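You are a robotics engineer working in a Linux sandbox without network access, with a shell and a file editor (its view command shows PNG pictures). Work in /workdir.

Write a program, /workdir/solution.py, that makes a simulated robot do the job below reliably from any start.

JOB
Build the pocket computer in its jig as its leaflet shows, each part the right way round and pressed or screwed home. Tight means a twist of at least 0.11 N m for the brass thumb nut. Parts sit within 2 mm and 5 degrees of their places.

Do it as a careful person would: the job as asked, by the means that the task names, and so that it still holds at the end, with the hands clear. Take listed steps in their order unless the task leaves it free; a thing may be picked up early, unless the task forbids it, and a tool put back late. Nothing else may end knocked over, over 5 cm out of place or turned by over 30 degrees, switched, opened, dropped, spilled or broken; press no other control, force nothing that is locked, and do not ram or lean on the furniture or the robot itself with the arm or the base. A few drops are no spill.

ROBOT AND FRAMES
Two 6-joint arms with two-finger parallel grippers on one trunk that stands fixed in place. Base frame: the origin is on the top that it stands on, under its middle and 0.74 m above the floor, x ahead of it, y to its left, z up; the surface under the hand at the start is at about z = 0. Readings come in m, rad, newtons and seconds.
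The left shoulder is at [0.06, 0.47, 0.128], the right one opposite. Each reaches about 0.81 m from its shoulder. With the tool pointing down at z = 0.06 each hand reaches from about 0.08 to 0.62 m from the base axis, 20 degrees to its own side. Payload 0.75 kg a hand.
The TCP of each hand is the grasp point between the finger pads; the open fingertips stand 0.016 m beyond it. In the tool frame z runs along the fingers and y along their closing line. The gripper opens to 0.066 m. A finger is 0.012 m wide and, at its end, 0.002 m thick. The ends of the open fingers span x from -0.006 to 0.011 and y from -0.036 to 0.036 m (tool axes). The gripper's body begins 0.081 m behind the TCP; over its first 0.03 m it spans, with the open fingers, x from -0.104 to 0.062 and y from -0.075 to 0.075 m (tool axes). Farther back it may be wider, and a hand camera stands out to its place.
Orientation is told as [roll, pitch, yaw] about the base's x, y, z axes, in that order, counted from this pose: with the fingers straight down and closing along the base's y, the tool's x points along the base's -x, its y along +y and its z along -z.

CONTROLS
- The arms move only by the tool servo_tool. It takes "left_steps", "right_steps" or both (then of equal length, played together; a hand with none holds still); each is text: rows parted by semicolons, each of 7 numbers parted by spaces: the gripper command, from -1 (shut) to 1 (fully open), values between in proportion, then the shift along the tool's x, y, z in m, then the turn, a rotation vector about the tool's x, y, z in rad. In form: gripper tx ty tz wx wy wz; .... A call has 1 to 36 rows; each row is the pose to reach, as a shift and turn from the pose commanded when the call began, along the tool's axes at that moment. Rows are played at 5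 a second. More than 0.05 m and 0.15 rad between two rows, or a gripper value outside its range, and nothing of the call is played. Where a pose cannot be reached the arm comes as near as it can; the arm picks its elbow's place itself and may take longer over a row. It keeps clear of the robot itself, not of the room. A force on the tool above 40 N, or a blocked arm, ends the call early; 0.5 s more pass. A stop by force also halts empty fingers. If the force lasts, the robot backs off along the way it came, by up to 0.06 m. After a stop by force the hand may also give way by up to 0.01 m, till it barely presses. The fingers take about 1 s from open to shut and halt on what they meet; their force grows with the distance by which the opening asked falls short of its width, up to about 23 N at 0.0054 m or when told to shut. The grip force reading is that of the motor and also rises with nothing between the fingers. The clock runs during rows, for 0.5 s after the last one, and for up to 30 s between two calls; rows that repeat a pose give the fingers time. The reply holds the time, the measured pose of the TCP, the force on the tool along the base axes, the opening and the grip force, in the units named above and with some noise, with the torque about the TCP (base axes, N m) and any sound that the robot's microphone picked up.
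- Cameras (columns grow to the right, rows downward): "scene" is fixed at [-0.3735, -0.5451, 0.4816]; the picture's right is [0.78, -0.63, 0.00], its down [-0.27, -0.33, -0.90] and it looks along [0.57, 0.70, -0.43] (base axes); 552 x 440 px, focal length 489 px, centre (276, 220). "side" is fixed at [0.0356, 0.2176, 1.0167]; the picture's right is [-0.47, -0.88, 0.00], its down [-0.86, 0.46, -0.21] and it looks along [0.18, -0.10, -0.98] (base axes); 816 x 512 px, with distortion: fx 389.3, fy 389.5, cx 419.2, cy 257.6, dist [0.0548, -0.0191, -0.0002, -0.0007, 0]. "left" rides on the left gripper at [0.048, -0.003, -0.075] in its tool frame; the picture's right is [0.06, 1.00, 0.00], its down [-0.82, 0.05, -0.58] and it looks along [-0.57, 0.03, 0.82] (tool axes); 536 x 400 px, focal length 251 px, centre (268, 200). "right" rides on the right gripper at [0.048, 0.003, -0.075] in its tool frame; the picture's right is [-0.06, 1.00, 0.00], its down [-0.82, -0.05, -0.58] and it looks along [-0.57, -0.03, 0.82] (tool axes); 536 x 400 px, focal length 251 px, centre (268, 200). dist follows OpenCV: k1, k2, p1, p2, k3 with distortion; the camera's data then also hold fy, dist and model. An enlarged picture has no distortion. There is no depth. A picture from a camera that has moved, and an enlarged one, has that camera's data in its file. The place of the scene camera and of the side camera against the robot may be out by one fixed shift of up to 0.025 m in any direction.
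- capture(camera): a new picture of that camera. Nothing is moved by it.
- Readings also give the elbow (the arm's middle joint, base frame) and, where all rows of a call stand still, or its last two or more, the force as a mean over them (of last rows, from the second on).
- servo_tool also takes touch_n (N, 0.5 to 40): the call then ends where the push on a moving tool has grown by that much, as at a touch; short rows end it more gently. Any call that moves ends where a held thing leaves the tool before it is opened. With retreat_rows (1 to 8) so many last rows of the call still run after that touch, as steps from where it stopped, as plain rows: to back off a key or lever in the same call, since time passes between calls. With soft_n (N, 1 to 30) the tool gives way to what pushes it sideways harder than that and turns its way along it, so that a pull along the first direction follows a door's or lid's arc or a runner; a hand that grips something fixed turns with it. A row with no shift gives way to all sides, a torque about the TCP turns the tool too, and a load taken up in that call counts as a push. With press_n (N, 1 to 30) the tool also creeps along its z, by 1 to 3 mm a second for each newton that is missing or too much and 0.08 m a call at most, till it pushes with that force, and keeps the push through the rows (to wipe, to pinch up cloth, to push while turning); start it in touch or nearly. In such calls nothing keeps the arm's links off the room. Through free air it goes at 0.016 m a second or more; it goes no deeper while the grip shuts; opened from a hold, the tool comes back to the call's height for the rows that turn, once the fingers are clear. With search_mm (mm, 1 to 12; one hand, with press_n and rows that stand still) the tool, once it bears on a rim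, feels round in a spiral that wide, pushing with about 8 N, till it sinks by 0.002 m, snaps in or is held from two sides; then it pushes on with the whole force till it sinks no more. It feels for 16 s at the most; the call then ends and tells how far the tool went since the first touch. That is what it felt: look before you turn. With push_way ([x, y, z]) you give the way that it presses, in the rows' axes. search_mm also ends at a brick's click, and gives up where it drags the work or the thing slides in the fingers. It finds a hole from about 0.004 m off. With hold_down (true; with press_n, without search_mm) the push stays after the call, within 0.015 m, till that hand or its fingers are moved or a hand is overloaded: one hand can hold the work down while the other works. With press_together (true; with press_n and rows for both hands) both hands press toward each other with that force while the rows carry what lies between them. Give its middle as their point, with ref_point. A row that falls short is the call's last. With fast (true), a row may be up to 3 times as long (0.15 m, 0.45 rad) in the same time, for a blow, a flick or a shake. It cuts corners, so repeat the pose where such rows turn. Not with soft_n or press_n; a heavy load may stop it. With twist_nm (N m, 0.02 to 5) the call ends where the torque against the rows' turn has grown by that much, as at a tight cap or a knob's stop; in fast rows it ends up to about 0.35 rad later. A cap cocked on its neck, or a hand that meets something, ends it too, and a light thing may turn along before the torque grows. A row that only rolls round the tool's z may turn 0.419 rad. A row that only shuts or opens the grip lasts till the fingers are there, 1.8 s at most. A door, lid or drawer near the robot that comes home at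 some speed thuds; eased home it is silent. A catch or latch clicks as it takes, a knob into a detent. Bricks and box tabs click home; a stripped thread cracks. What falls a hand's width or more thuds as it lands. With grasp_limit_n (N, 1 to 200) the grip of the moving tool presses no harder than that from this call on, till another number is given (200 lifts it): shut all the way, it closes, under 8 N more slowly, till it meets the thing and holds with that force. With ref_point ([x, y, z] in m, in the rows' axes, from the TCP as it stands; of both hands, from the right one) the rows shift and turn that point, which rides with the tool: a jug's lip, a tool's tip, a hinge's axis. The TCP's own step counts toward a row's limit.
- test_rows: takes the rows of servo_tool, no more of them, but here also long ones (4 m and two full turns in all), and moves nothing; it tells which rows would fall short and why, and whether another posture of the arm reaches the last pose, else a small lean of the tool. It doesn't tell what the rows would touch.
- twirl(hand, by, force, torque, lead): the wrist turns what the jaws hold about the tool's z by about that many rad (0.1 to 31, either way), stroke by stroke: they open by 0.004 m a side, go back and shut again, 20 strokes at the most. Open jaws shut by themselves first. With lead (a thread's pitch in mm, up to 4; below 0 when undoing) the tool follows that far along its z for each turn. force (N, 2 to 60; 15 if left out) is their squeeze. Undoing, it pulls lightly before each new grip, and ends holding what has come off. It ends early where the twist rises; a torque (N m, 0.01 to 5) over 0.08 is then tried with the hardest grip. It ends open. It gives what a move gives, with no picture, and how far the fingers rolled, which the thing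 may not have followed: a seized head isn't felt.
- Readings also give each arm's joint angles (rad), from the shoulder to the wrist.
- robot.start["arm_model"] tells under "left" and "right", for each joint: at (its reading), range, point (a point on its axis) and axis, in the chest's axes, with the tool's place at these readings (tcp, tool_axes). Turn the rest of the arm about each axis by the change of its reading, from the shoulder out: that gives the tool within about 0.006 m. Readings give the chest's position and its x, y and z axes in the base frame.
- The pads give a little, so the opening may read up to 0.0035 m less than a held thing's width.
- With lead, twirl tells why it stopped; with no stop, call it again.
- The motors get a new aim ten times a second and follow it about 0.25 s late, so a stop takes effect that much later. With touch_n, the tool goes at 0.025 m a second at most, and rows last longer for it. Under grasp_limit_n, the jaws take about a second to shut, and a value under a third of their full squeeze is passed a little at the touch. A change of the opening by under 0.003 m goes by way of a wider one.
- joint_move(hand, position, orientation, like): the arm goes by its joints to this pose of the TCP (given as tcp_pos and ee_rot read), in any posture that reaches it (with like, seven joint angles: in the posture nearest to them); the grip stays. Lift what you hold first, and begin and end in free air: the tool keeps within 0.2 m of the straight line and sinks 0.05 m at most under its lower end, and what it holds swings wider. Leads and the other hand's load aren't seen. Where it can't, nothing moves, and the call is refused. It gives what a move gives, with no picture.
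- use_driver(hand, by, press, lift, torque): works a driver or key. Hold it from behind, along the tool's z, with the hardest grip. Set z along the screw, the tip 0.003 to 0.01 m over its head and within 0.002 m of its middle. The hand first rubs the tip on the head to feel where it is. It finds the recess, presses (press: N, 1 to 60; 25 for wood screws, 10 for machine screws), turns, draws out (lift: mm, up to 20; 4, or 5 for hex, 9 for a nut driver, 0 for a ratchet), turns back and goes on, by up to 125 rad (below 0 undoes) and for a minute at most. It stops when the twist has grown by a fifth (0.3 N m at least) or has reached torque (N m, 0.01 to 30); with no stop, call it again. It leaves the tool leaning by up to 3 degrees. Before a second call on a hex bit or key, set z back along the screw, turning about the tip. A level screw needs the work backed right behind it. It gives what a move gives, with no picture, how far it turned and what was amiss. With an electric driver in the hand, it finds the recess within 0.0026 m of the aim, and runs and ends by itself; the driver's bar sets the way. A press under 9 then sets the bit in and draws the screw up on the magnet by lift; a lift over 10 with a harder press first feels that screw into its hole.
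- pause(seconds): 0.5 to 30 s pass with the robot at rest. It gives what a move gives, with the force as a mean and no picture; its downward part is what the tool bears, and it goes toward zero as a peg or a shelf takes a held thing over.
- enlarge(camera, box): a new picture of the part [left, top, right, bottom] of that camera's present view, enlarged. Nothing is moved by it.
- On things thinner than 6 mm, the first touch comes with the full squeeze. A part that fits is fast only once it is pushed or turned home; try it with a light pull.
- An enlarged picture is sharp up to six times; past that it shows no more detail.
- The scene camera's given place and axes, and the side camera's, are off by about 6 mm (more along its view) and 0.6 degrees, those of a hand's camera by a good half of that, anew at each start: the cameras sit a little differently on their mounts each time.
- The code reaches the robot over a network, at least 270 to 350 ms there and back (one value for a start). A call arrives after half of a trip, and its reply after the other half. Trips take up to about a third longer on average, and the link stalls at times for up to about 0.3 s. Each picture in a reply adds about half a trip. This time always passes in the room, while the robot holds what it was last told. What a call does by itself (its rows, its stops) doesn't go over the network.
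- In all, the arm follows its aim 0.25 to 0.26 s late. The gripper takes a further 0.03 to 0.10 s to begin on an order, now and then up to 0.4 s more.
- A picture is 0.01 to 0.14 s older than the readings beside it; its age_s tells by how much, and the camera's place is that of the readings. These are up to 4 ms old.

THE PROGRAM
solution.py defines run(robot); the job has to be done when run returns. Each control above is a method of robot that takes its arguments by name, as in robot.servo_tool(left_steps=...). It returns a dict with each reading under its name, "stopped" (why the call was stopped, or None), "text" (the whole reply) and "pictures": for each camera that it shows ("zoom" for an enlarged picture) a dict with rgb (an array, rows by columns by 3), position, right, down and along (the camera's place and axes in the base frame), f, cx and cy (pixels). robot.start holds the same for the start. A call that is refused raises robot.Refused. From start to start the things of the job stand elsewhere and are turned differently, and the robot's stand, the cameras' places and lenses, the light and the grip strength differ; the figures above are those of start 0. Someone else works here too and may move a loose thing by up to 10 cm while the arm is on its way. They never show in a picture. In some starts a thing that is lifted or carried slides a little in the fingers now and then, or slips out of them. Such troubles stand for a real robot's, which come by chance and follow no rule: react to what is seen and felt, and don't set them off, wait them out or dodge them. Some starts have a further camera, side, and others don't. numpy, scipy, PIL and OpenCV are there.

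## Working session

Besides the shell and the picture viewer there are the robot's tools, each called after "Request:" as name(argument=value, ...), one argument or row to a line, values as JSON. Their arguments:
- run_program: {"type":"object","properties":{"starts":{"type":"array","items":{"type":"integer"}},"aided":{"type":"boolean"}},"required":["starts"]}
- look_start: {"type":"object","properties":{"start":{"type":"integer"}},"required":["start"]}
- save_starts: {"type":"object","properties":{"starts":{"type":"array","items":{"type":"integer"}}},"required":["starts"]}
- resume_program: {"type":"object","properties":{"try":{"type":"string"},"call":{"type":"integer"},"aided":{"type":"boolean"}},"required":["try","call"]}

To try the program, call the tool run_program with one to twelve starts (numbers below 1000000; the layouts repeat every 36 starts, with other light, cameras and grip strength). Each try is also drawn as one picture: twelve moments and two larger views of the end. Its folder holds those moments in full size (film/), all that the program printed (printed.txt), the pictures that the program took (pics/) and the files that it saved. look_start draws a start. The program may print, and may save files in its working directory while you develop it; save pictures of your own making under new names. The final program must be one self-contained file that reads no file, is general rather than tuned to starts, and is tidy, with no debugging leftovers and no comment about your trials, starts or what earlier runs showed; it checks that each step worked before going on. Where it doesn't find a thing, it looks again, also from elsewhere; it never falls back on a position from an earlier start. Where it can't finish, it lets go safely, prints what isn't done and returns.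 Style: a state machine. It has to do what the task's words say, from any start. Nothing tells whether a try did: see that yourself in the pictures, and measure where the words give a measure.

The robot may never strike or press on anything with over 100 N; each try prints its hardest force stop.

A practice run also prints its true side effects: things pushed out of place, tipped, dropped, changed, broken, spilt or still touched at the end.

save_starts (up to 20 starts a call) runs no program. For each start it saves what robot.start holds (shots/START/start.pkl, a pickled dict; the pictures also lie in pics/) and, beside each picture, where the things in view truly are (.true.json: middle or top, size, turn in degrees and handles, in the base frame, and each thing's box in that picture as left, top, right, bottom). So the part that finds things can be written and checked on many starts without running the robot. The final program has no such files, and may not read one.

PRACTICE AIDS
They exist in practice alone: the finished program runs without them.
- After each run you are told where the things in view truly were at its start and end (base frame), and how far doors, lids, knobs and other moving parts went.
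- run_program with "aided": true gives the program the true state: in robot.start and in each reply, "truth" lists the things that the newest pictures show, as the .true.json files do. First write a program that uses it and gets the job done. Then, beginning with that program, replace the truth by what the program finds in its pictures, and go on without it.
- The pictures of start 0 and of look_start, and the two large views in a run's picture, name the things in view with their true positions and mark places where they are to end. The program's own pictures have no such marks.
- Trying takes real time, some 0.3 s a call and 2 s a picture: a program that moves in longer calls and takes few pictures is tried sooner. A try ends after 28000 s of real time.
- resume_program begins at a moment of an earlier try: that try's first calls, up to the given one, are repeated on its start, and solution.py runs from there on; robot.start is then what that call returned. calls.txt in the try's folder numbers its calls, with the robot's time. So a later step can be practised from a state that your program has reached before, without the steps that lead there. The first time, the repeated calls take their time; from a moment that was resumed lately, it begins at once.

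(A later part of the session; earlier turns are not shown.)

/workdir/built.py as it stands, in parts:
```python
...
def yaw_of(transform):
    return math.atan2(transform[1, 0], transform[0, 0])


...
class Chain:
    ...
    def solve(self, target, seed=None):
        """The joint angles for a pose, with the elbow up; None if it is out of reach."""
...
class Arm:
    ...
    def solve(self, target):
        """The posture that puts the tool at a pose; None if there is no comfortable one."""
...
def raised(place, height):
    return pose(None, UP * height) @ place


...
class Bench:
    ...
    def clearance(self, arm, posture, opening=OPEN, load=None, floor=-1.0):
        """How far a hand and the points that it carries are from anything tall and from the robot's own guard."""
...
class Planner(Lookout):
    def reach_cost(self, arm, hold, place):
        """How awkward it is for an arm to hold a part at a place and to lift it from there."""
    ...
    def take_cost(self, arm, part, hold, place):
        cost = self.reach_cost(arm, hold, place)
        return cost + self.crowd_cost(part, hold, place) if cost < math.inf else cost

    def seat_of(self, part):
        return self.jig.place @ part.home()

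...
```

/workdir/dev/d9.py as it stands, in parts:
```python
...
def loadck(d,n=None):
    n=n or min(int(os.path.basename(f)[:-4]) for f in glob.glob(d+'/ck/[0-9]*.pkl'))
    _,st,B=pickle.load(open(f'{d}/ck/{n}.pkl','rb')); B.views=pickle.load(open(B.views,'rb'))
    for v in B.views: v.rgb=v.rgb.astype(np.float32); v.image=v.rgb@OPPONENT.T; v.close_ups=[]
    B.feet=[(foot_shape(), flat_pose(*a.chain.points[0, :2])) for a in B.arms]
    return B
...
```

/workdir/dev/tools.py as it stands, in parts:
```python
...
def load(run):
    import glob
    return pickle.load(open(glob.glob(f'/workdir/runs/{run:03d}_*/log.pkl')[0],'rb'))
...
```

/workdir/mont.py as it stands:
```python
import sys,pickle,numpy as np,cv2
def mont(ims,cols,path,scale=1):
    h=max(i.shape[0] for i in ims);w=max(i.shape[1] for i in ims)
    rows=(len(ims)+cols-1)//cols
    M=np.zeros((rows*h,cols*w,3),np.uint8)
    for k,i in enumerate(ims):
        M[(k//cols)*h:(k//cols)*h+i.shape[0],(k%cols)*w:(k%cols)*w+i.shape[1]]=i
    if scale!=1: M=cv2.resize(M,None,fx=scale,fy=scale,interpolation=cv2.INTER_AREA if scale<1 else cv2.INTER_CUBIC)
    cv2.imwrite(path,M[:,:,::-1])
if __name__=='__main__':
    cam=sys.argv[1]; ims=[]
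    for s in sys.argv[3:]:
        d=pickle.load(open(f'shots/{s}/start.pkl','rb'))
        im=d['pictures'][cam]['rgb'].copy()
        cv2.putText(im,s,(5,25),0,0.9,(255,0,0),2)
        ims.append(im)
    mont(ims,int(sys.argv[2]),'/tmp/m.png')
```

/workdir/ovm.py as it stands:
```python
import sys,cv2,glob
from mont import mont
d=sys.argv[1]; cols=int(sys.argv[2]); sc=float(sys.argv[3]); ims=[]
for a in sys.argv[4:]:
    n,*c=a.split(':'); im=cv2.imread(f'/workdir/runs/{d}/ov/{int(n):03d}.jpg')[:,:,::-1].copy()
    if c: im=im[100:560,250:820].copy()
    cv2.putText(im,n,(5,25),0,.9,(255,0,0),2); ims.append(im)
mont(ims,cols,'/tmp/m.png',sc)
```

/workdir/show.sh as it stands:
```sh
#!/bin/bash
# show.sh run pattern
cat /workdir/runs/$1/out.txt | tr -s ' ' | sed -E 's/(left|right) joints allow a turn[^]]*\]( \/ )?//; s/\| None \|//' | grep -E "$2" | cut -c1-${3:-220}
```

```bash
cd /workdir; cat dev/n1.py; python - <<'E'
import pickle,numpy as np
np.set_printoptions(precision=4,suppress=True,linewidth=200)
L=pickle.load(open('runs/028_start1029/log.pkl','rb'))
for i in list(range(126,136))+list(range(201,209))+list(range(225,232)):
    c=L[i]; a=c[1] if isinstance(c[1],dict) else {}; r=c[2]
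    T=r.get('truth'); T=T.get('things',T) if isinstance(T,dict) else T
    b=[t for t in (T or []) if 'main' in t['name']]
    print(i,c[0],r.get('right_tcp_pos'),r.get('right_ee_rot'),r.get('right_grip_width'),r.get('right_grasp_force'),r.get('right_force'),(r.get('stopped') or '')[:50],b and (b[0]['centre'],b[0]['yaw'],b[0]['tilt']))
    if r.get('stopped'): print('   ',a); print(r['text'][:600])
E
```

```text
import pickle,sys,numpy as np
L=pickle.load(open(f'/workdir/runs/{sys.argv[1]}/log.pkl','rb'))
for n in range(int(sys.argv[2]),int(sys.argv[3])+1):
    c=L[n]; h='left' if 'left' in str(c[1]) else 'right'
    if c[0] in('capture','enlarge'): print(n,'cap'); continue
    r=c[2]; a=c[1]; rows=a.get(h+'_steps','').split(';')
    print(n,h[0],len(rows),rows[-1].split(' ')[0][:5],a.get('grasp_limit_n',''),'q',r.get(h+'_joint angles'),'p',np.round(np.array(r.get(h+'_tcp_pos'))*1e3,1),'w',r[h+'_grip_width'],'gf',r[h+'_grasp_force'],'F',r[h+'_force'],(r['stopped'] or '')[:60])
126 servo_tool [0.0667, -0.2898, 0.0198] [0.035, 0.386, 2.845] 0.0595 0.1 [-0.3, -0.6, 7.3]  ([0.091, -0.307, 0.005], 155.0, 0)
127 servo_tool [0.0667, -0.2898, 0.0198] [0.035, 0.386, 2.843] 0.0595 0.0 [2.2, -5.0, 14.4]  ([0.091, -0.307, 0.005], 155.0, 0)
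128 servo_tool [0.0667, -0.29, 0.02] [0.037, 0.387, 2.841] 0.0595 0.1 [1.4, -3.6, -0.7]  ([0.091, -0.307, 0.005], 155.0, 0)
129 capture None None None None None  ([0.091, -0.307, 0.005], 155.0, 0)
130 servo_tool [0.0666, -0.2896, 0.0201] [0.037, 0.387, 2.841] 0.0489 31.0 [1.7, -4.2, 1.1]  ([0.091, -0.308, 0.005], 156.0, 0)
131 capture None None None None None  ([0.091, -0.308, 0.005], 156.0, 0)
132 servo_tool [0.0661, -0.287, 0.0368] [0.026, 0.384, 2.833] 0.0 0.1 [-0.3, 1.6, 1.7] stopped in row 3 (right hand): the held thing left ([0.094, -0.304, 0.005], 155.0, 0)
    {'right_steps': '-1.000000 0.003486 -0.001554 -0.015893 0.008801 -0.004022 0.005160;-1.000000 0.014280 -0.000208 -0.041037 0.008149 -0.002579 0.009354;-1.000000 0.019569 0.000195 -0.053652 0.008054 -0.001632 0.011653;-1.000000 0.022307 0.000708 -0.059900 0.007703 -0.001520 0.012660;-1.000000 0.022307 0.000708 -0.059900 0.007703 -0.001520 0.012660;-1.000000 0.022307 0.000708 -0.059900 0.007703 -0.001520 0.012660;-1.000000 0.022887 0.002604 -0.056499 -0.001502 0.007763 0.012200', 'tag': None}
time_s: 273.2
left_tcp_pos: [0.2525, 0.3804, 0.1992]
left_ee_rot: [-0.004, 0.035, 0.04]
left_force: [-0.2, 1.1, 0.2]
left_moment: [-0.02, -0.01, 0.0]
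left_grip_width: 0.066
left_grasp_force: 0.0
left_joint angles: [0.417, -0.463, 0.0, 2.115, 0.019, 1.52, 0.456]
left_elbow: [-0.014, 0.503, 0.4229]
right_tcp_pos: [0.0661, -0.287, 0.0368]
right_ee_rot: [0.026, 0.384, 2.833]
right_force: [-0.3, 1.6, 1.7]
right_moment: [-0.06, 0.05, 0.08]
right_grip_width: 0.0
right_grasp_force: 0.1
right_joint angles: [1.864, -0.171, 0.0, 2.525, -0.344, 1.059, -0.752]
right_elbow: [0.058, -0.4631, 0.4341]
right jo
133 pause [0.0659, -0.2871, 0.0354] [0.025, 0.384, 2.834] 0.0 24.4 [-0.4, 2.4, 3.1]  ([0.094, -0.304, 0.005], 155.0, 0)
134 servo_tool [0.0659, -0.2875, 0.0353] [0.026, 0.384, 2.835] 0.006 0.1 [-0.1, 1.2, 1.7]  ([0.094, -0.304, 0.005], 155.0, 0)
135 servo_tool [0.0677, -0.2915, 0.0466] [0.045, 0.398, 2.838] 0.006 0.0 [0.0, -1.4, -5.2]  ([0.094, -0.304, 0.005], 155.0, 0)
201 servo_tool [0.0773, -0.2842, 0.0192] [0.037, 0.217, 2.765] 0.0589 0.1 [0.5, -7.0, 14.6]  ([0.1, -0.301, 0.005], 151.0, 0)
202 servo_tool [0.0772, -0.2843, 0.0193] [0.038, 0.216, 2.765] 0.0593 0.1 [-1.7, -1.9, -1.5]  ([0.1, -0.301, 0.005], 151.0, 0)
203 capture None None None None None  ([0.1, -0.301, 0.005], 151.0, 0)
204 servo_tool [0.0773, -0.2842, 0.0195] [0.04, 0.216, 2.768] 0.0489 30.6 [-1.7, -2.8, -0.5]  ([0.1, -0.302, 0.005], 151.0, 0)
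205 capture None None None None None  ([0.1, -0.302, 0.005], 151.0, 0)
206 servo_tool [0.0776, -0.2823, 0.0352] [0.033, 0.216, 2.763] 0.0 0.0 [0.6, 1.9, 2.4] stopped in row 3 (right hand): the held thing left ([0.103, -0.298, 0.005], 151.0, 0)
    {'right_steps': '-1.000000 0.001611 -0.001342 -0.016378 0.009078 -0.004676 -0.000226;-1.000000 0.008040 -0.000058 -0.042750 0.009263 -0.002778 0.004070;-1.000000 0.011144 0.000318 -0.055956 0.009442 -0.001736 0.006369;-1.000000 0.012781 0.000815 -0.062520 0.009357 -0.001485 0.007423;-1.000000 0.012781 0.000815 -0.062520 0.009357 -0.001485 0.007423;-1.000000 0.012781 0.000815 -0.062520 0.009357 -0.001485 0.007423;-1.000000 0.013513 0.002676 -0.059288 -0.000519 0.005801 0.008751', 'tag': None}
time_s: 409.2
left_tcp_pos: [0.2525, 0.3804, 0.1992]
left_ee_rot: [-0.004, 0.035, 0.04]
left_force: [0.2, -0.7, 0.7]
left_moment: [-0.01, 0.01, -0.01]
left_grip_width: 0.066
left_grasp_force: 0.1
left_joint angles: [0.417, -0.463, 0.0, 2.115, 0.019, 1.52, 0.456]
left_elbow: [-0.014, 0.503, 0.4229]
right_tcp_pos: [0.0776, -0.2823, 0.0352]
right_ee_rot: [0.033, 0.216, 2.763]
right_force: [0.6, 1.9, 2.4]
right_moment: [-0.01, 0.04, 0.07]
right_grip_width: 0.0
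right_grasp_force: 0.0
right_joint angles: [1.665, -0.229, 0.0, 2.543, -0.216, 0.967, -0.96]
right_elbow: [0.061, -0.4798, 0.434]
right joi
207 pause [0.0778, -0.2822, 0.0334] [0.033, 0.216, 2.765] 0.0 24.4 [0.8, 1.7, 3.0]  ([0.103, -0.298, 0.005], 151.0, 0)
208 servo_tool [0.0778, -0.2827, 0.0333] [0.035, 0.216, 2.765] 0.006 0.0 [-0.7, -0.5, 1.1]  ([0.103, -0.298, 0.005], 151.0, 0)
225 servo_tool [0.1045, -0.295, 0.0183] [0.026, 0.209, 2.752] 0.0593 0.0 [-1.8, -2.3, 11.2]  ([0.103, -0.298, 0.005], 151.0, 0)
226 servo_tool [0.1044, -0.295, 0.0183] [0.028, 0.209, 2.752] 0.0593 0.0 [0.7, 1.8, 1.1]  ([0.103, -0.298, 0.005], 151.0, 0)
227 capture None None None None None  ([0.103, -0.298, 0.005], 151.0, 0)
228 servo_tool [0.1042, -0.2948, 0.0183] [0.026, 0.208, 2.753] 0.0491 30.7 [-0.7, 0.2, 1.5]  ([0.102, -0.299, 0.005], 150.0, 0)
229 capture None None None None None  ([0.102, -0.298, 0.005], 150.0, 0)
230 servo_tool [0.1041, -0.2973, 0.0794] [0.026, 0.215, 2.742] 0.0491 30.7 [-1.9, -2.8, -1.7]  ([0.1, -0.3, 0.065], 151.0, 0)
231 capture None None None None None  ([0.1, -0.3, 0.065], 151.0, 0)
```

```bash
cd /workdir; python ovm.py 028_start1029 3 0.5 18 23 28 33 44 51
```

```text
(no output)
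```

View /tmp/m.png

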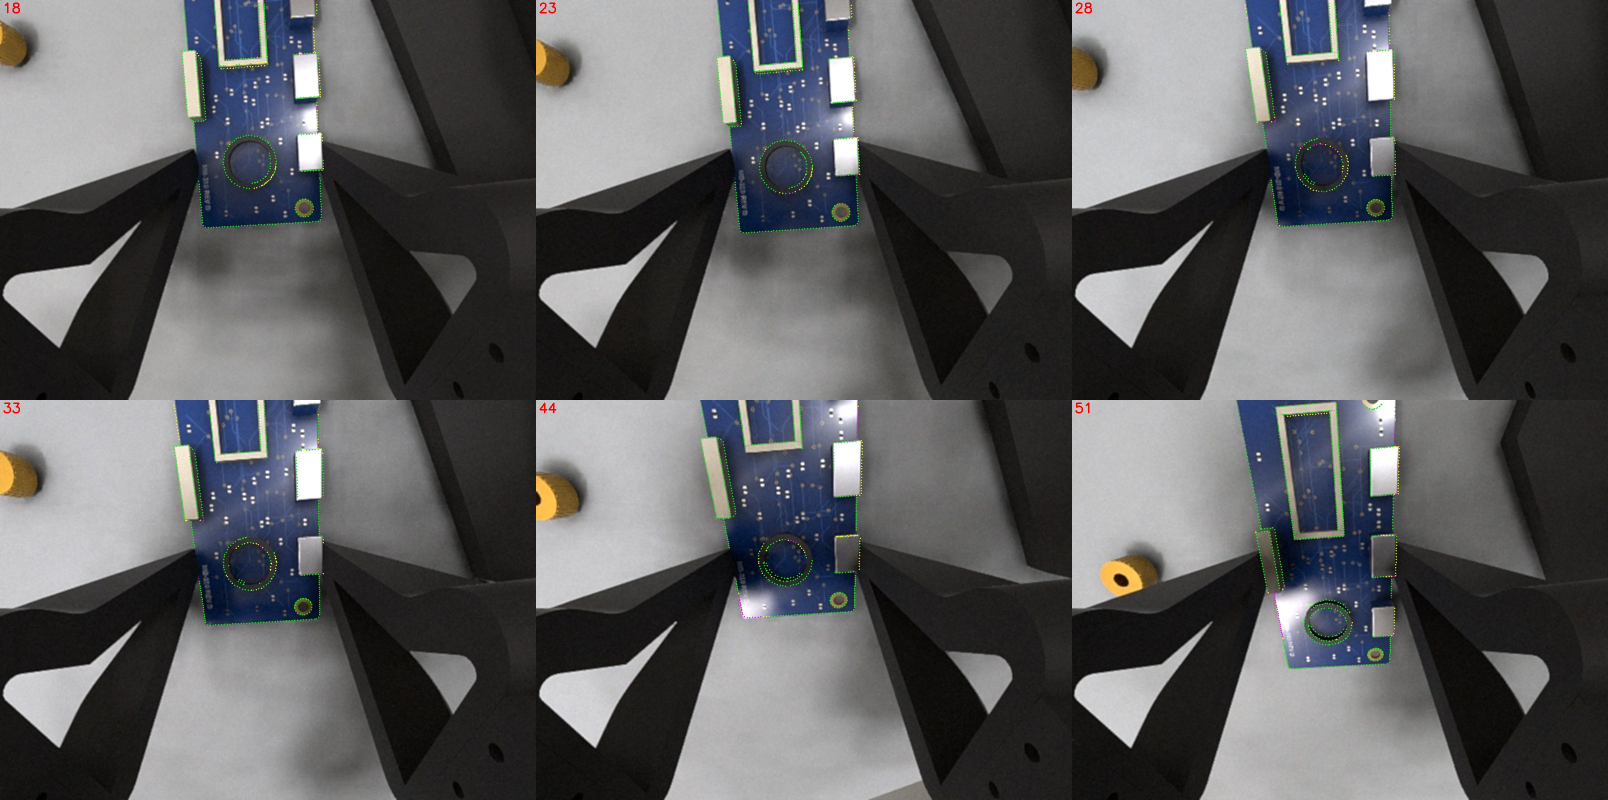

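```bash
cd /workdir; python - <<'E'
import glob,re
for d in sorted(glob.glob('runs/0[12]*_start*/out.txt')):
    if int(d[5:8])<18: continue
    lines=[re.sub(' +',' ',l) for l in open(d)]
    for i,l in enumerate(lines):
        if re.match(r'#\d+ plan \w+ \S+ \S+ True',l):
            name=next(x for x in lines[i:] if 'STATE' in x).split(' ',3)[3].strip()
            out=''
            for x in lines[i+1:]:
                if 'closed' in x: out+=' '+x.split()[2]
                if 'SETBACK' in x: out+=' '+x.strip()[:75]; break
                if 'State.PLAN' in x: out+=' ok'; break
            print(d[5:-8],name,l.strip()[:70],out)
E
```

```text
018_start0 main board #56 plan right 0 2.86 True [ 321.27 -169.63 -1.18] [144. -64. 0.]  49.40 ok
018_start0 processor module #128 plan right 0 2.67 True [ 403.72 -189.38 -1.33] [180. -4. 0.]  42.90 ok
018_start0 round speaker #206 plan right 0 2.67 True [ 115.56 -261.8 -0.47] [180. -4. 0.]  26.50 ok
018_start30 processor module #90 plan right 0 3.09 True [ 122.04 -180.22 -1.31] [180. -64. 0.]  42.80 ok
018_start30 brass thumb nut #530 plan right 0 2.65 True [229.95 -84.57 2.3 ] [156. -40. 0.]  12.70 ok
018_start4 processor module #89 plan right 0 3.93 True [ 156.44 -338.4 -0.71] [120. 56. 0.]  29.00 ok
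018_start4 lithium cell #236 plan left 20 4.50 True [514.05 270.57 -0.75] [300. 152. 0.]  49.00 ok
018_start4 brass thumb nut #478 plan left -30 9.14 True [350.62 -41.04 1.56] [240. 152. 0.]  #488 SETBACK the brass thumb nut is not where it was
019_start11 lithium cell #232 plan left 0 3.64 True [401.15 104.52 -0.67] [132. 68. 0.]  49.00 ok
019_start11 lithium cell #267 plan left 10 3.85 True [100.5 -8.54 -1.4 ] [132. 68. 0.]  49.00 ok
019_start21 main board #54 plan right 30 8.38 True [ 89.67 -304.04 -1.6 ] [ 132. -100. 0.]  49.00 #68 SETBACK stopped in row 22 (right hand): the held thing left the tool; t
019_start21 main board #78 plan right 0 4.44 True [ 196.36 -137.71 4.12] [ 108. -100. 0.]  49.00 ok
019_start21 processor module #159 plan right 10 4.01 True [ 542.92 -225.39 -0.22] [132. -64. 0.]  28.90 ok
019_start29 brass thumb nut #363 plan right 0 2.67 True [ 370.49 -252.01 -0.24] [132. 56. 0.]  12.50 ok
019_start5 lithium cell #245 plan right -30 13.80 True [449.11 -26.15 1.17] [132. -52. 0.]  49.00 #254 SETBACK stopped in row 7 (right hand): the held thing left the tool; t
019_start5 lithium cell #264 plan right -30 12.04 True [446.5 -34.52 -1.08] [132. -52. 0.]  48.80 ok
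019_start7 lithium cell #247 plan right -10 9.26 True [385.45 -38.52 -0.77] [132. 56. 0.]  49.00 ok
020_start10 lithium cell #276 plan left 0 3.66 True [402.17 83.16 0.76] [288. 152. 0.]  16.80 ok
020_start11 lithium cell #261 plan left 0 3.64 True [401.1 104.52 -0.61] [132. 68. 0.]  49.00 ok
020_start3 processor module #87 plan right 0 2.85 True [ 227.75 -254.31 0.15] [120. 68. 0.]  42.80 ok
020_start3 brass thumb nut #412 plan right 0 2.67 True [ 140.07 -300.02 -0.18] [144. -40. 0.]  13.30 ok
020_start31 processor module #92 plan right 0 2.73 True [ 420.64 -204. -0.58] [180. -52. 0.]  42.80 ok
020_start31 brass thumb nut #352 plan right 0 2.66 True [ 287.02 -226.88 -0.06] [180. -40. 0.]  12.70 ok
020_start5 lithium cell #227 plan right 10 5.95 True [443.78 -36.02 5.09] [132. -52. 0.]  49.00 ok
020_start5 screen unit #650 plan left 10 4.10 True [354. 81.08 3.17] [312. 224. 0.]  54.50 ok
021_start15 lithium cell #206 plan right 0 4.30 True [363.14 -98.58 0.18] [120. 56. 0.]  16.90 ok
023_start28 processor module #125 plan right 0 2.75 True [ 353.37 -260.89 -0.51] [144. -52. 0.]  42.80 ok
023_start28 brass thumb nut #412 plan right 0 2.67 True [ 201.94 -134.78 -0.02] [144. -40. 0.]  13.50 ok
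023_start3 processor module #85 plan right 0 2.85 True [ 227.64 -255.24 -0.58] [120. 68. 0.]  42.80 ok
023_start3 brass thumb nut #387 plan right 0 2.67 True [ 140.06 -300.63 -0.13] [144. -40. 0.]  13.30 ok
023_start32 processor module #149 plan right 30 7.95 True [ 97. -359.45 -1.04] [120. 56. 0.]  0.00 #175 SETBACK the fingers did not close on the processor module
023_start33 lithium cell #226 plan left 0 3.63 True [397.85 84.83 0.63] [132. 68. 0.]  49.00 ok
023_start34 brass thumb nut #372 plan right 0 2.67 True [ 241.69 -107.99 0.6 ] [132. 56. 0.]  13.40 ok
025_start0 main board #54 plan right 0 2.86 True [ 321.31 -169.83 -1.24] [144. -64. 0.]  49.40 ok
025_start0 processor module #130 plan right 0 2.67 True [ 404.02 -189.73 -1.12] [180. -4. 0.]  42.90 ok
025_start0 round speaker #217 plan right 0 2.67 True [ 115.85 -261.94 -0.59] [180. -4. 0.]  26.50 ok
025_start28 processor module #107 plan right 0 2.73 True [ 353.27 -260.54 -0.53] [144. -52. 0.]  42.80 ok
025_start28 brass thumb nut #431 plan right 0 2.67 True [ 201.83 -134.79 0.02] [144. -40. 0.]  13.50 ok
025_start32 processor module #139 plan right 30 9.17 True [ 97.01 -359.4 -0.94] [120. 56. 0.]  #142 SETBACK the right arm fell short of a pose
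025_start32 processor module #152 plan right 30 10.36 True [ 96.87 -359.54 -1.97] [120. 56. 0.]  #155 SETBACK the right arm fell short of a pose
025_start32 processor module #168 plan right 30 10.88 True [ 96.83 -359.86 -0.88] [120. 56. 0.]  51.80 ok
025_start32 lithium cell #361 plan left 0 5.56 True [460.34 84.15 -0.99] [132. 68. 0.]  #367 SETBACK the lithium cell is not where it was
025_start32 lithium cell #375 plan left 0 4.68 True [457.02 83.11 -2. ] [132. 68. 0.]  48.70 ok
025_start33 lithium cell #211 plan left 0 3.63 True [397.91 84.66 0.49] [132. 68. 0.]  49.00 ok
025_start33 lithium cell #297 plan left -10 5.16 True [235.85 48.34 9.38] [132. 68. 0.]  49.00 ok
025_start34 brass thumb nut #356 plan right 0 2.67 True [ 242.64 -107.76 0.5 ] [132. 56. 0.]  13.40 ok
025_start68 processor module #93 plan right 30 9.98 True [ 96.4 -359.93 -0.34] [120. 56. 0.]  #96 SETBACK the right arm fell short of a pose
025_start68 processor module #117 plan right 30 11.67 True [ 96.69 -360.11 -1.3 ] [120. 56. 0.]  #120 SETBACK the right arm fell short of a pose
025_start68 processor module #130 plan right 30 12.08 True [ 96.75 -359.21 -3.04] [120. 56. 0.]  #133 SETBACK the right arm fell short of a pose
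025_start68 processor module #146 plan right 30 12.77 True [ 96.75 -360.03 -1.29] [120. 56. 0.]  #149 SETBACK the right arm fell short of a pose
025_start68 processor module #159 plan right 20 13.32 True [ 96.32 -359.58 -2.4 ] [132. 32. 0.]  51.80 ok
025_start68 lithium cell #296 plan left 10 6.82 True [461.94 86.5 -0.38] [132. 68. 0.]  49.00 ok
026_start33 lithium cell #190 plan left 0 3.63 True [398.03 84.43 0.36] [132. 68. 0.]  49.00 ok
026_start34 brass thumb nut #375 plan right 0 2.67 True [ 242.39 -108.28 0.37] [132. 56. 0.]  13.40 ok
026_start41 lithium cell #218 plan right -20 21.51 True [449.69 -27.15 0.15] [132. -52. 0.]  48.80 ok
026_start47 lithium cell #200 plan left 0 3.64 True [400.95 106.52 -1.05] [132. 68. 0.]  48.90 ok
028_start1023 lithium cell #201 plan right 0 3.92 True [ 362.58 -100.55 0. ] [120. 56. 0.]  16.80 ok
028_start1029 main board #54 plan right 30 9.33 True [ 89.99 -304.85 -1.9 ] [ 132. -100. 0.]  49.00 #87 SETBACK stopped in row 3 (right hand): the held thing left the tool; th
028_start1029 main board #97 plan right 30 8.54 True [ 93.08 -305.81 -0.87] [ 132. -100. 0.]  49.00 #109 SETBACK stopped in row 3 (right hand): the held thing left the tool; t
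028_start1029 main board #119 plan right 20 7.30 True [ 96.39 -303.75 -1. ] [ 108. -100. 0.]  48.90 #132 SETBACK stopped in row 3 (right hand): the held thing left the tool; t
028_start1029 main board #142 plan right 20 6.31 True [ 99.57 -300.93 -0.74] [ 108. -100. 0.]  48.90 #154 SETBACK stopped in row 3 (right hand): the held thing left the tool; t
028_start1029 main board #164 plan right 20 5.57 True [ 103.14 -298.39 -0.95] [ 108. -100. 0.]  48.90 #177 SETBACK stopped in row 3 (right hand): the held thing left the tool; t
028_start1029 main board #187 plan right 10 5.39 True [ 106.04 -297.29 -1.11] [ 108. -100. 0.]  48.90 #206 SETBACK stopped in row 3 (right hand): the held thing left the tool; t
028_start1029 processor module #256 plan right 10 4.01 True [ 543.37 -225.4 -0.42] [132. -64. 0.]  28.90 ok
028_start1040 processor module #139 plan right 30 9.04 True [ 97.46 -359.92 -0.19] [120. 56. 0.]  52.00 ok
028_start1040 lithium cell #282 plan left 10 7.01 True [461.1 84.31 -1.01] [132. 68. 0.]  48.80 ok
```

```bash
cd /workdir; ls runs/028_start1029/ck | head -30; cat dev/d9.py | head -40; ls dev/*.py | xargs grep -l "ck/" 
```

```text
109.pkl
117.pkl
132.pkl
140.pkl
154.pkl
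162.pkl
177.pkl
185.pkl
206.pkl
214.pkl
229.pkl
254.pkl
283.pkl
294.pkl
314.pkl
329.pkl
333.pkl
341.pkl
351.pkl
357.pkl
365.pkl
371.pkl
384.pkl
404.pkl
418.pkl
445.pkl
456.pkl
481.pkl
495.pkl
52.pkl
from tools import *
from harness import *
import seeing; log=[]; seeing.note=lambda *a: log.append(a)
def loadck(d,n=None):
    n=n or min(int(os.path.basename(f)[:-4]) for f in glob.glob(d+'/ck/[0-9]*.pkl'))
    _,st,B=pickle.load(open(f'{d}/ck/{n}.pkl','rb')); B.views=pickle.load(open(B.views,'rb'))
    for v in B.views: v.rgb=v.rgb.astype(np.float32); v.image=v.rgb@OPPONENT.T; v.close_ups=[]
    B.feet=[(foot_shape(), flat_pose(*a.chain.points[0, :2])) for a in B.arms]
    return B
if __name__=='__main__':
  for d in sorted(sum([glob.glob('/workdir/runs/'+g) for g in sys.argv[1:]],[])):
    B=loadck(d); old=[p.place for p in B.parts]; B.shell,*B.parts=kit(); B.rebuild(); log.clear(); B.take_stock()
    sc={}
    for l in log: sc.setdefault(l[1].split()[-1],[]).append(round(l[2].score,2))
    print(os.path.basename(d),[('-' if p.place is None else round(min(norm(p.place[:2,3]-o[:2,3]) for o in old if o is not None)/MM)) for p in B.parts],sc['speaker'],sc['nut'],sc['module'],flush=True)
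dev/d9.py
dev/g1.py
dev/harness.py
dev/l2.py
dev/m1.py
dev/z1.py
dev/z10.py
dev/z5.py
```

```bash
cd /workdir/dev; cat > p1.py <<'E'
from d9 import *
B=loadck('/workdir/runs/'+sys.argv[1],int(sys.argv[2])); part=B.part; print(part.name,part.place[:3,3],yaw_of(part.place)/DEG)
seat=B.seat_of(part)
for arm in B.arms:
    for hold in part.holds+part.spares:
        tool=part.place@hold.tool; q=arm.solve(tool)
        if q is None: continue
        up=arm.solve(raised(tool,.075))
        room=[B.clearance(arm,e,hold.opening)/MM for e in (q,up) if e is not None]
        print(arm.hand,'spare' if hold in part.spares else 'main',np.round(hold.tool[:3,3]/MM,0),round(yaw_of(hold.tool)/DEG),hold.tilt,'room',np.round(room,1),'take %.1f'%B.take_cost(arm,part,hold,part.place),'end %.1f'%(hold.cost+B.reach_cost(arm,hold,seat)))
E
python p1.py 028_start1029 52
```

```text
main board [ 0.09 -0.3  -0.  ] 160.1244842870296
right main [ 4.  0. 16.] 180 0 room [-13.9  16.3] take inf end 0.0
right main [ 5.  0. 16.] 180 10 room [-11.7  17.9] take inf end 0.7
right main [ 2.  0. 17.] 180 -10 room [-15.7  15.2] take inf end 0.7
right main [ 7.  0. 15.] 180 20 room [-9.2 18.9] take inf end 2.8
right main [ 0.  0. 18.] 180 -20 room [-17.1  13.5] take inf end inf
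right main [ 8.  0. 15.] 180 30 room [-6.7 19.1] take inf end 6.2
right main [-2.  0. 18.] 180 -30 room [-18.2  11.3] take inf end inf
right main [-4.  0. 16.] 0 0 room [-15.5  15. ] take inf end 0.0
right main [-5.  0. 16.] 0 10 room [-17.   13.6] take inf end 0.7
right main [-2.  0. 17.] 0 -10 room [-13.5  17. ] take inf end 0.7
right main [-7.  0. 15.] 0 20 room [-18.1  11.5] take inf end inf
right main [-0.  0. 18.] 0 -20 room [-11.2  18.4] take inf end 2.8
right main [-8.  0. 15.] 0 30 room [-18.8   9. ] take inf end inf
right main [ 2. -0. 18.] 0 -30 room [-8.8 19.1] take inf end 6.2
right spare [-24.   0.  16.] 180 0 room [-17.8  13.2] take inf end 0.0
right spare [-23.   0.  16.] 180 10 room [-17.4  13.3] take inf end 0.7
right spare [-26.   0.  17.] 180 -10 room [-17.6  13.6] take inf end inf
right spare [-21.   0.  15.] 180 20 room [-16.6  12.7] take inf end 2.8
right spare [-28.   0.  18.] 180 -20 room [-17.2  13.5] take inf end inf
right spare [-20.   0.  15.] 180 30 room [-15.6  11.6] take inf end 6.2
right spare [-30.   0.  18.] 180 -30 room [-16.4  12.7] take inf end inf
right spare [-32.   0.  16.] 0 0 room [-17.8  13.2] take inf end 0.0
right spare [-33.   0.  16.] 0 10 room [-17.3  13.3] take inf end inf
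right spare [-30.   0.  17.] 0 -10 room [-17.6  13.6] take inf end 0.7
right spare [-35.   0.  15.] 0 20 room [-16.6  12.7] take inf end inf
right spare [-28.   0.  18.] 0 -20 room [-17.2  13.5] take inf end 2.8
right spare [-36.   0.  15.] 0 30 room [-15.6  11.6] take inf end inf
right spare [-26.  -0.  18.] 0 -30 room [-16.4  12.8] take inf end 6.2
right spare [32.  0. 16.] 180 0 room [-4.5 24.2] take inf end 0.0
right spare [33.  0. 16.] 180 10 room [-0.6 27.1] take 6.6 end 0.7
right spare [30.  0. 17.] 180 -10 room [-7.9 21.6] take inf end 0.7
right spare [35.  0. 15.] 180 20 room [ 3.2 29.3] take 4.4 end 2.8
right spare [28.  0. 18.] 180 -20 room [-11.1  18.5] take inf end 2.8
right spare [36.  0. 15.] 180 30 room [ 7.  30.8] take 2.6 end 6.2
right spare [26.  0. 18.] 180 -30 room [-13.9  14.9] take inf end inf
right spare [24.  0. 16.] 0 0 room [-7.5 21.7] take inf end 0.0
right spare [23.  0. 16.] 0 10 room [-10.7  18.7] take inf end 0.7
right spare [26.  0. 17.] 0 -10 room [-3.8 25. ] take 8.8 end 0.7
right spare [21.  0. 15.] 0 20 room [-13.5  15.3] take inf end 2.8
right spare [28.  0. 18.] 0 -20 room [ 0.1 27.8] take 6.2 end 2.8
right spare [20.  0. 15.] 0 30 room [-15.9  11.5] take inf end inf
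right spare [30. -0. 18.] 0 -30 room [ 3.9 29.8] take 4.1 end 6.2
```

```bash
cd /workdir; ./show.sh 028_start2035 '' 170 | awk -F'[# ]' '$2>=690 && $2<=860' | grep -v -E 'held|jig ' | head -150
```

```text
#690 straddle [-1.77 -2.14 0.79] 
#691 straddle [-0.1 -0.43 0.2 ] 
#693 straddle [2.92 2.32 0.35] 
#694 straddle [ 0.04 1.05 -0.84] 
#695 straddle [ 0.38 1.71 -0.24] 
#696 straddle [0.41 1.53 0.86] 
#697 straddle [0.73 0.44 0.44] 
#699 stroke 0.11 F[-2. -5. 0.] Mz 0.12 w12.9 
#703 STATE State.PRESS brass thumb nut 
#703 STATE State.INSPECT brass thumb nut 
#704 INSPECT brass thumb nut [0.82 s0.90 n40 l0.74 v1.00 f1.0] [ 0.01 0.16 0.21 -0.03 0.03 -0. ] 0 o224
#704 truth [('humb nut', [0.245, -0.048, 0.037], [0.032, 0.043], 1.0, 0), ('humb nut', [0.245, 0.062, 0.037], [0.032, 0.043], -131.0, 0)] 
#704 STATE State.NEXT_PART brass thumb nut 
#704 STATE State.PLAN screen unit 
#704 plan left 0 0.00 False [399.88 238.71 0.22] [283.67 -0.98 27.9 ] 
#707 base middle frame [0.00 s0.94 n418 l0.00 v0.00 f0.0] [-0.07 -0. -0. 0. -0. -0.05] o226
#707 STATE State.TAKE screen unit 
#709 follow screen unit [0.94 s0.98 n257 l0.91 v0.79 f1.0] [ 2.43 -0.75 0.09 -0. 0.14 0.27] o227
#711 follow screen unit [0.95 s0.98 n328 l0.92 v0.68 f1.0] [ 0.5 -0.2 -0.3 -0.1 0.1 0.02] o228
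#713 follow screen unit [0.96 s0.98 n373 l0.93 v0.59 f1.0] [ 0.14 0.11 -0.1 0.04 0.02 -0.01] o229
#713 take miss [-0.83 -0.5 0.76 -0.17 -0.31 0.09] 
#714 closed 54.70 
#715 gripped screen unit [0.95 s0.97 n360 l0.93 v0.60 f1.0] [ 0.43 -0.25 -0.15 0.14 -0.12 -0.02] o230
#715 STATE State.INSERT screen unit 
#719 misfit [-1.58 2.77 32.6 0.23 0.03 -0.11] 
#719 truth [('een unit', [0.283, 0.001, 0.066], [0.06, 0.072], -90.0, 0)] 
#721 misfit [-1.42 1.96 10.49 -0.16 0.3 -0.03] 
#721 truth [('een unit', [0.282, 0.001, 0.044], [0.038, 0.051], -90.0, 1)] 
#723 misfit [-0.77 -0.65 8.45 -0.21 0.56 0.09] 
#723 truth [('een unit', [0.28, 0.0, 0.042], [0.035, 0.049], -90.0, 1)] 
#725 misfit [-1.85 -0.32 6.03 -0.03 0.57 -0.08] 
#725 truth [('een unit', [0.28, 0.001, 0.04], [0.033, 0.047], -90.0, 1)] 
#727 misfit [-2.41 -0.43 5.95 0.05 0.42 -0.08] 
#727 truth [('een unit', [0.28, 0.002, 0.04], [0.033, 0.046], -90.0, 1)] 
#729 misfit [-1.39 -0.43 6.69 0.24 -0.26 -0.07] 
#729 truth [('een unit', [0.28, 0.001, 0.04], [0.035, 0.046], -90.0, 0)] 
#731 misfit [-2.63 -0.48 5.67 -0.01 0.32 -0.01] 
#731 truth [('een unit', [0.28, 0.002, 0.039], [0.033, 0.046], -90.0, 1)] 
#733 misfit [-1.4 -0.58 5.82 0.05 -0.17 0.03] 
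#733 truth [('een unit', [0.28, 0.001, 0.04], [0.034, 0.046], -90.0, 0)] 
#735 misfit [-0.51 -0.11 7.96 -0.12 0.17 0.02] 
#735 truth [('een unit', [0.28, 0.0, 0.042], [0.035, 0.048], -90.0, 0)] 
#736 push 4 [ 1.67 0.57 -3.62 0.08 0.49 -0.16] F[ 2. -3. 2.] Mz 0.0 w54.7 
#737 push 4 [ 0.97 0.58 -2.84 0.08 0.32 -0.23] F[0. 0. 5.] Mz 0.11 w54.7 
#738 push 4 [ 0.68 0.59 -2.55 0.07 0.2 -0.12] F[ 1. -1. 7.] Mz 0.16 w54.7 
#739 push 7 [ 0.58 0.59 -2.37 0.07 0.09 -0.12] F[ 0. -1. 10.] Mz 0.22 w54.7 
#740 misfit [-1.78 -0.5 1.74 -0.03 1.51 0.08] 
#740 truth [('een unit', [0.28, 0.002, 0.036], [0.028, 0.044], -90.0, 2)] 
#741 push 7 [ 0.72 0.64 -1.75 -0.47 0.47 0.06] F[ 4. -7. 12.] Mz 0.15 w54.7 
#742 push 10 [ 0.72 0.65 -1.76 -0.47 0.35 0.06] F[ 3. -6. 14.] Mz 0.0 w54.7 
#743 push 14 [ 0.72 0.65 -1.77 -0.36 0.35 0.05] F[ 0. -0. 17.] Mz 0.04 w54.7 
#744 push 18 [ 0.83 0.57 -1.4 -0.25 0.12 -0.07] F[ 2. -4. 20.] Mz 0.06 w54.7 
#745 push 23 [ 0.77 0.48 0.19 -0.2 0.01 0.09] F[ 2. -4. 22.] Mz 0.17 w54.7 
#746 push 23 [ 0.78 0.58 0.88 -0.08 0. 0.08] F[ 2. -4. 23.] Mz 0.05 w54.7 
#747 push 28 [ 0.7 0.69 1.57 0.03 -0.05 0.02] F[-0. 2. 26.] Mz 0.05 w54.7 
#748 misfit [-1.94 -0.3 2.01 0.15 1.35 0.18] 
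#748 truth [('een unit', [0.28, 0.001, 0.036], [0.028, 0.043], -90.0, 2)] 
#748 PECK failed [0. 0.] [-1.17 -0.18] 
#751 misfit [-2.75 -0.49 6.72 0.01 0.84 -0.02] 
#751 truth [('een unit', [0.28, 0.003, 0.041], [0.033, 0.048], -90.0, 1)] 
#753 misfit [-1.12 -0.42 4.66 -0.04 0.13 0.12] 
#753 truth [('een unit', [0.279, 0.001, 0.038], [0.032, 0.045], -90.0, 0)] 
#755 misfit [-2.38 -0.37 4.7 -0.17 0.36 -0.09] 
#755 truth [('een unit', [0.28, 0.002, 0.039], [0.032, 0.045], -90.0, 1)] 
#757 misfit [-1.88 -0.53 7.17 -0.42 0.35 0.02] 
#757 truth [('een unit', [0.28, 0.002, 0.041], [0.034, 0.048], -90.0, 1)] 
#759 misfit [-0.87 -0.51 5.4 -0.39 -0.01 0.05] 
#759 truth [('een unit', [0.28, 0.001, 0.039], [0.033, 0.045], -90.0, 1)] 
#761 misfit [-0.35 -0.03 6.4 0.17 -0.32 0.23] 
#761 truth [('een unit', [0.28, 0.0, 0.04], [0.034, 0.046], -90.0, 0)] 
#763 misfit [-0.16 0.02 8.09 -0.07 0.16 -0.04] 
#763 truth [('een unit', [0.28, 0.0, 0.042], [0.035, 0.048], -90.0, 0)] 
#764 push 4 [ 1.53 0.6 -3.67 0.1 0.11 -0.03] F[ 4. -7. 5.] Mz 0.08 w54.7 
#765 push 4 [ 1.1 1.04 -2.59 0.2 -0.23 0.07] F[-0. 0. 3.] Mz 0.18 w54.7 
#766 push 4 [ 0.91 1.03 -2.37 0.09 -0.23 0.08] F[ 1. -1. 6.] Mz -0.01 w54.7 
#767 push 7 [ 1.02 1.03 -2.49 -0.19 -0.4 0.08] F[ 2. -3. 10.] Mz -0.1 w54.7 
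#768 misfit [-0.66 0.48 2.39 0.31 0.19 0.01] 
#768 truth [('een unit', [0.28, 0.001, 0.036], [0.029, 0.042], -90.0, 1)] 
#769 push 7 [ 0.46 1.06 -2.49 -0.37 0.21 -0.03] F[ 1. -3. 10.] Mz 0.08 w54.7 
#770 push 10 [ 0.46 1.06 -2.49 -0.31 0.15 0.08] F[ 2. -3. 12.] Mz 0.14 w54.7 
#771 push 14 [ 0.46 1.07 -2.49 -0.2 0.21 0.08] F[-0. 2. 15.] Mz -0.09 w54.7 
#772 push 18 [ 0.57 1.06 -2.39 -0.31 0.21 0.08] F[ 2. -4. 20.] Mz -0.05 w54.7 
#773 push 23 [ 0.66 1.06 -2.51 -0.31 0.15 0.08] F[ 2. -3. 22.] Mz -0.06 w54.7 
#774 push 28 [ 0.77 1.07 -2.54 -0.38 -0.07 -0.04] F[ 5. -10. 30.] Mz -0.05 w54.7 
#775 misfit [-0.89 0.46 2.35 0.25 0.25 -0.01] 
#775 truth [('een unit', [0.28, 0.001, 0.036], [0.029, 0.042], -90.0, 1)] 
#775 PECK failed [0. 0.] [-1.7 0.1] 
#778 misfit [ 0.78 0.19 7.39 -0.02 -0.04 0.17] 
#778 truth [('een unit', [0.28, 0.0, 0.041], [0.035, 0.047], -90.0, 0)] 
#780 misfit [ 0.73 0.21 6.98 0.02 -0.04 -0.05] 
#780 truth [('een unit', [0.28, 0.0, 0.041], [0.034, 0.047], -90.0, 0)] 
#782 misfit [-1.28 0.2 3.51 0.19 0.14 -0.06] 
#782 truth [('een unit', [0.28, 0.001, 0.037], [0.031, 0.043], -90.0, 0)] 
#784 misfit [0.07 0.15 7.18 0.01 0.04 0.03] 
#784 truth [('een unit', [0.28, 0.0, 0.041], [0.034, 0.047], -90.0, 0)] 
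#786 misfit [-0.59 -0.01 4.32 0.03 0.02 0.02] 
#786 truth [('een unit', [0.28, 0.001, 0.038], [0.032, 0.044], -90.0, 0)] 
#788 misfit [-1.88 -0.11 4.53 0.04 0.3 -0.04] 
#788 truth [('een unit', [0.28, 0.002, 0.038], [0.031, 0.045], -90.0, 1)] 
#790 misfit [-1.71 -0.09 5.96 -0.06 0.38 0.04] 
#790 truth [('een unit', [0.28, 0.002, 0.039], [0.033, 0.046], -90.0, 1)] 
#791 push 4 [ 0.94 0.4 -2.85 -0.1 -0.37 0.1 ] F[ 2. -3. 4.] Mz 0.11 w54.7 
#792 push 4 [ 0.95 0.39 -2.75 -0.22 -0.36 -0.02] F[ 2. -3. 8.] Mz -0.13 w54.7 
#793 push 7 [ 0.84 0.38 -2.82 -0.1 -0.14 -0.01] F[-3. 6. 5.] Mz 0.17 w54.7 
#794 misfit [-0.32 0.37 2.43 0.09 -0.44 -0.09] 
#794 truth [('een unit', [0.28, 0.001, 0.036], [0.03, 0.042], -90.0, 0)] 
#795 push 7 [ 1.1 0.59 -2.75 0.11 -0.11 0.06] F[-4. 10. 6.] Mz -0.05 w54.7 
#796 push 10 [ 1.1 0.59 -2.77 -0.06 -0.28 0.06] F[-1. 2. 13.] Mz 0.03 w54.7 
#797 push 14 [ 1.11 0.6 -2.67 -0. -0.28 0.05] F[-0. 2. 16.] Mz -0.08 w54.7 
#798 push 18 [ 1.11 0.57 -2.74 -0.28 -0.11 0.06] F[ 1. 1. 20.] Mz -0.18 w54.7 
#799 push 23 [ 1.11 0.57 -2.74 -0.28 -0.11 -0.05] F[-0. 3. 23.] Mz -0.06 w54.7 
#800 push 28 [ 1.1 0.57 -2.74 -0.17 -0.11 -0.05] F[-0. -0. 26.] Mz 0.12 w54.7 
#801 misfit [-0.39 0.48 2.38 0.23 -0.14 0.02] 
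#801 truth [('een unit', [0.28, 0.0, 0.036], [0.03, 0.042], -90.0, 0)] 
#801 PECK failed [0. 1.] [-1.93 -0.22] 
#804 misfit [-0.18 -0.68 11.5 -0.36 -0.03 0.22] 
#804 truth [('een unit', [0.279, 0.0, 0.045], [0.039, 0.051], -90.0, 1)] 
#806 misfit [ 0.71 1.23 7.73 0.12 -0.14 0.16] 
#806 truth [('een unit', [0.281, 0.0, 0.041], [0.035, 0.047], -90.0, 0)] 
#808 misfit [ 1.24 -0.11 6.72 0.16 -0.25 -0.01] 
#808 truth [('een unit', [0.28, -0.001, 0.04], [0.034, 0.046], -90.0, 0)] 
#809 push 4 [ 1.11 1.59 -4.67 -0.01 0.05 -0.03] F[0. 0. 1.] Mz 0.03 w54.7 
#810 push 4 [ 1.13 1.94 -2.8 0.21 -0.24 0.13] F[ 2. -3. 3.] Mz 0.11 w54.7 
#811 push 4 [ 0.95 1.92 -2.68 -0.13 -0.23 -0.1 ] F[ 1. -1. 5.] Mz 0.03 w54.7 
#812 push 7 [ 0.95 1.92 -2.58 -0.13 -0.17 -0.1 ] F[ 1. -1. 8.] Mz 0.04 w54.7 
#813 misfit [-0.07 0.18 2.35 0.07 -0.36 0.11] 
#813 truth [('een unit', [0.28, 0.0, 0.036], [0.03, 0.042], -90.0, 0)] 
#814 push 7 [ 0.86 2.22 -2.75 0.16 0.12 0. ] F[-3. 8. 5.] Mz 0.22 w54.7 
#815 push 10 [ 0.87 2.09 -2.73 -0.12 0.24 0.01] F[1. 1. 9.] Mz 0.0 w54.7 
#816 push 14 [ 0.98 2.1 -2.65 -0.07 0.12 0.01] F[ 3. -6. 16.] Mz 0.16 w54.7 
#817 push 18 [ 1.07 2.12 -2.67 0.04 0.01 0. ] F[ 2. -3. 17.] Mz 0.18 w54.7 
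#818 push 23 [ 1.18 2.1 -2.66 -0.07 0.12 0.01] F[ 4. -6. 23.] Mz -0.01 w54.7 
#819 push 28 [ 1.18 2.12 -2.68 -0.07 -0.11 0. ] F[ 5. -10. 29.] Mz 0.14 w54.7 
#820 misfit [-0.52 0.26 2.3 0.16 0. 0. ] 
#820 truth [('een unit', [0.28, 0.0, 0.036], [0.029, 0.042], -90.0, 0)] 
#820 PECK failed [ 0. -1.] [-2. 0.54] 
#823 misfit [ 0.83 -0.37 8.49 -0.05 -0. 0.16] 
#823 truth [('een unit', [0.279, 0.0, 0.042], [0.036, 0.048], -90.0, 0)] 
#825 misfit [ 2.42 -0.02 8.6 0. -0.4 0.07] 
#825 truth [('een unit', [0.28, -0.002, 0.042], [0.036, 0.048], -90.0, 0)] 
#826 push 4 [ 2.09 1.28 -4.53 0.22 0.07 -0.01] F[-0. 3. 0.] Mz 0.14 w54.7 
#827 push 4 [ 1.7 1.45 -2.89 -0.28 0.14 0. ] F[1. 0. 4.] Mz -0.06 w54.7 
#828 push 4 [ 1.71 1.57 -2.79 -0.11 0.13 -0. ] F[ 1. -1. 6.] Mz 0.04 w54.7 
#829 push 7 [ 1.7 1.59 -2.83 0.1 -0.1 -0.01] F[-2. 5. 8.] Mz 0.15 w54.7 
#830 misfit [ 0.09 0.26 2.34 -0.02 -0.11 -0.08] 
#830 truth [('een unit', [0.28, 0.0, 0.036], [0.03, 0.042], -90.0, 0)] 
#831 push 7 [ 1.74 2.03 -2.82 0.13 0.13 0.03] F[-4. 10. 6.] Mz -0.03 w54.7 
#832 push 10 [ 1.54 2.12 -2.68 0.08 0.42 0.04] F[-3. 8. 10.] Mz 0.06 w54.7 
#833 push 14 [ 1.55 2.1 -2.66 -0.14 0.53 0.05] F[-0. 5. 15.] Mz -0.08 w54.7 
#834 push 18 [ 1.44 2.11 -2.66 0.08 0.47 0.04] F[-2. 5. 19.] Mz 0.16 w54.7 
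```

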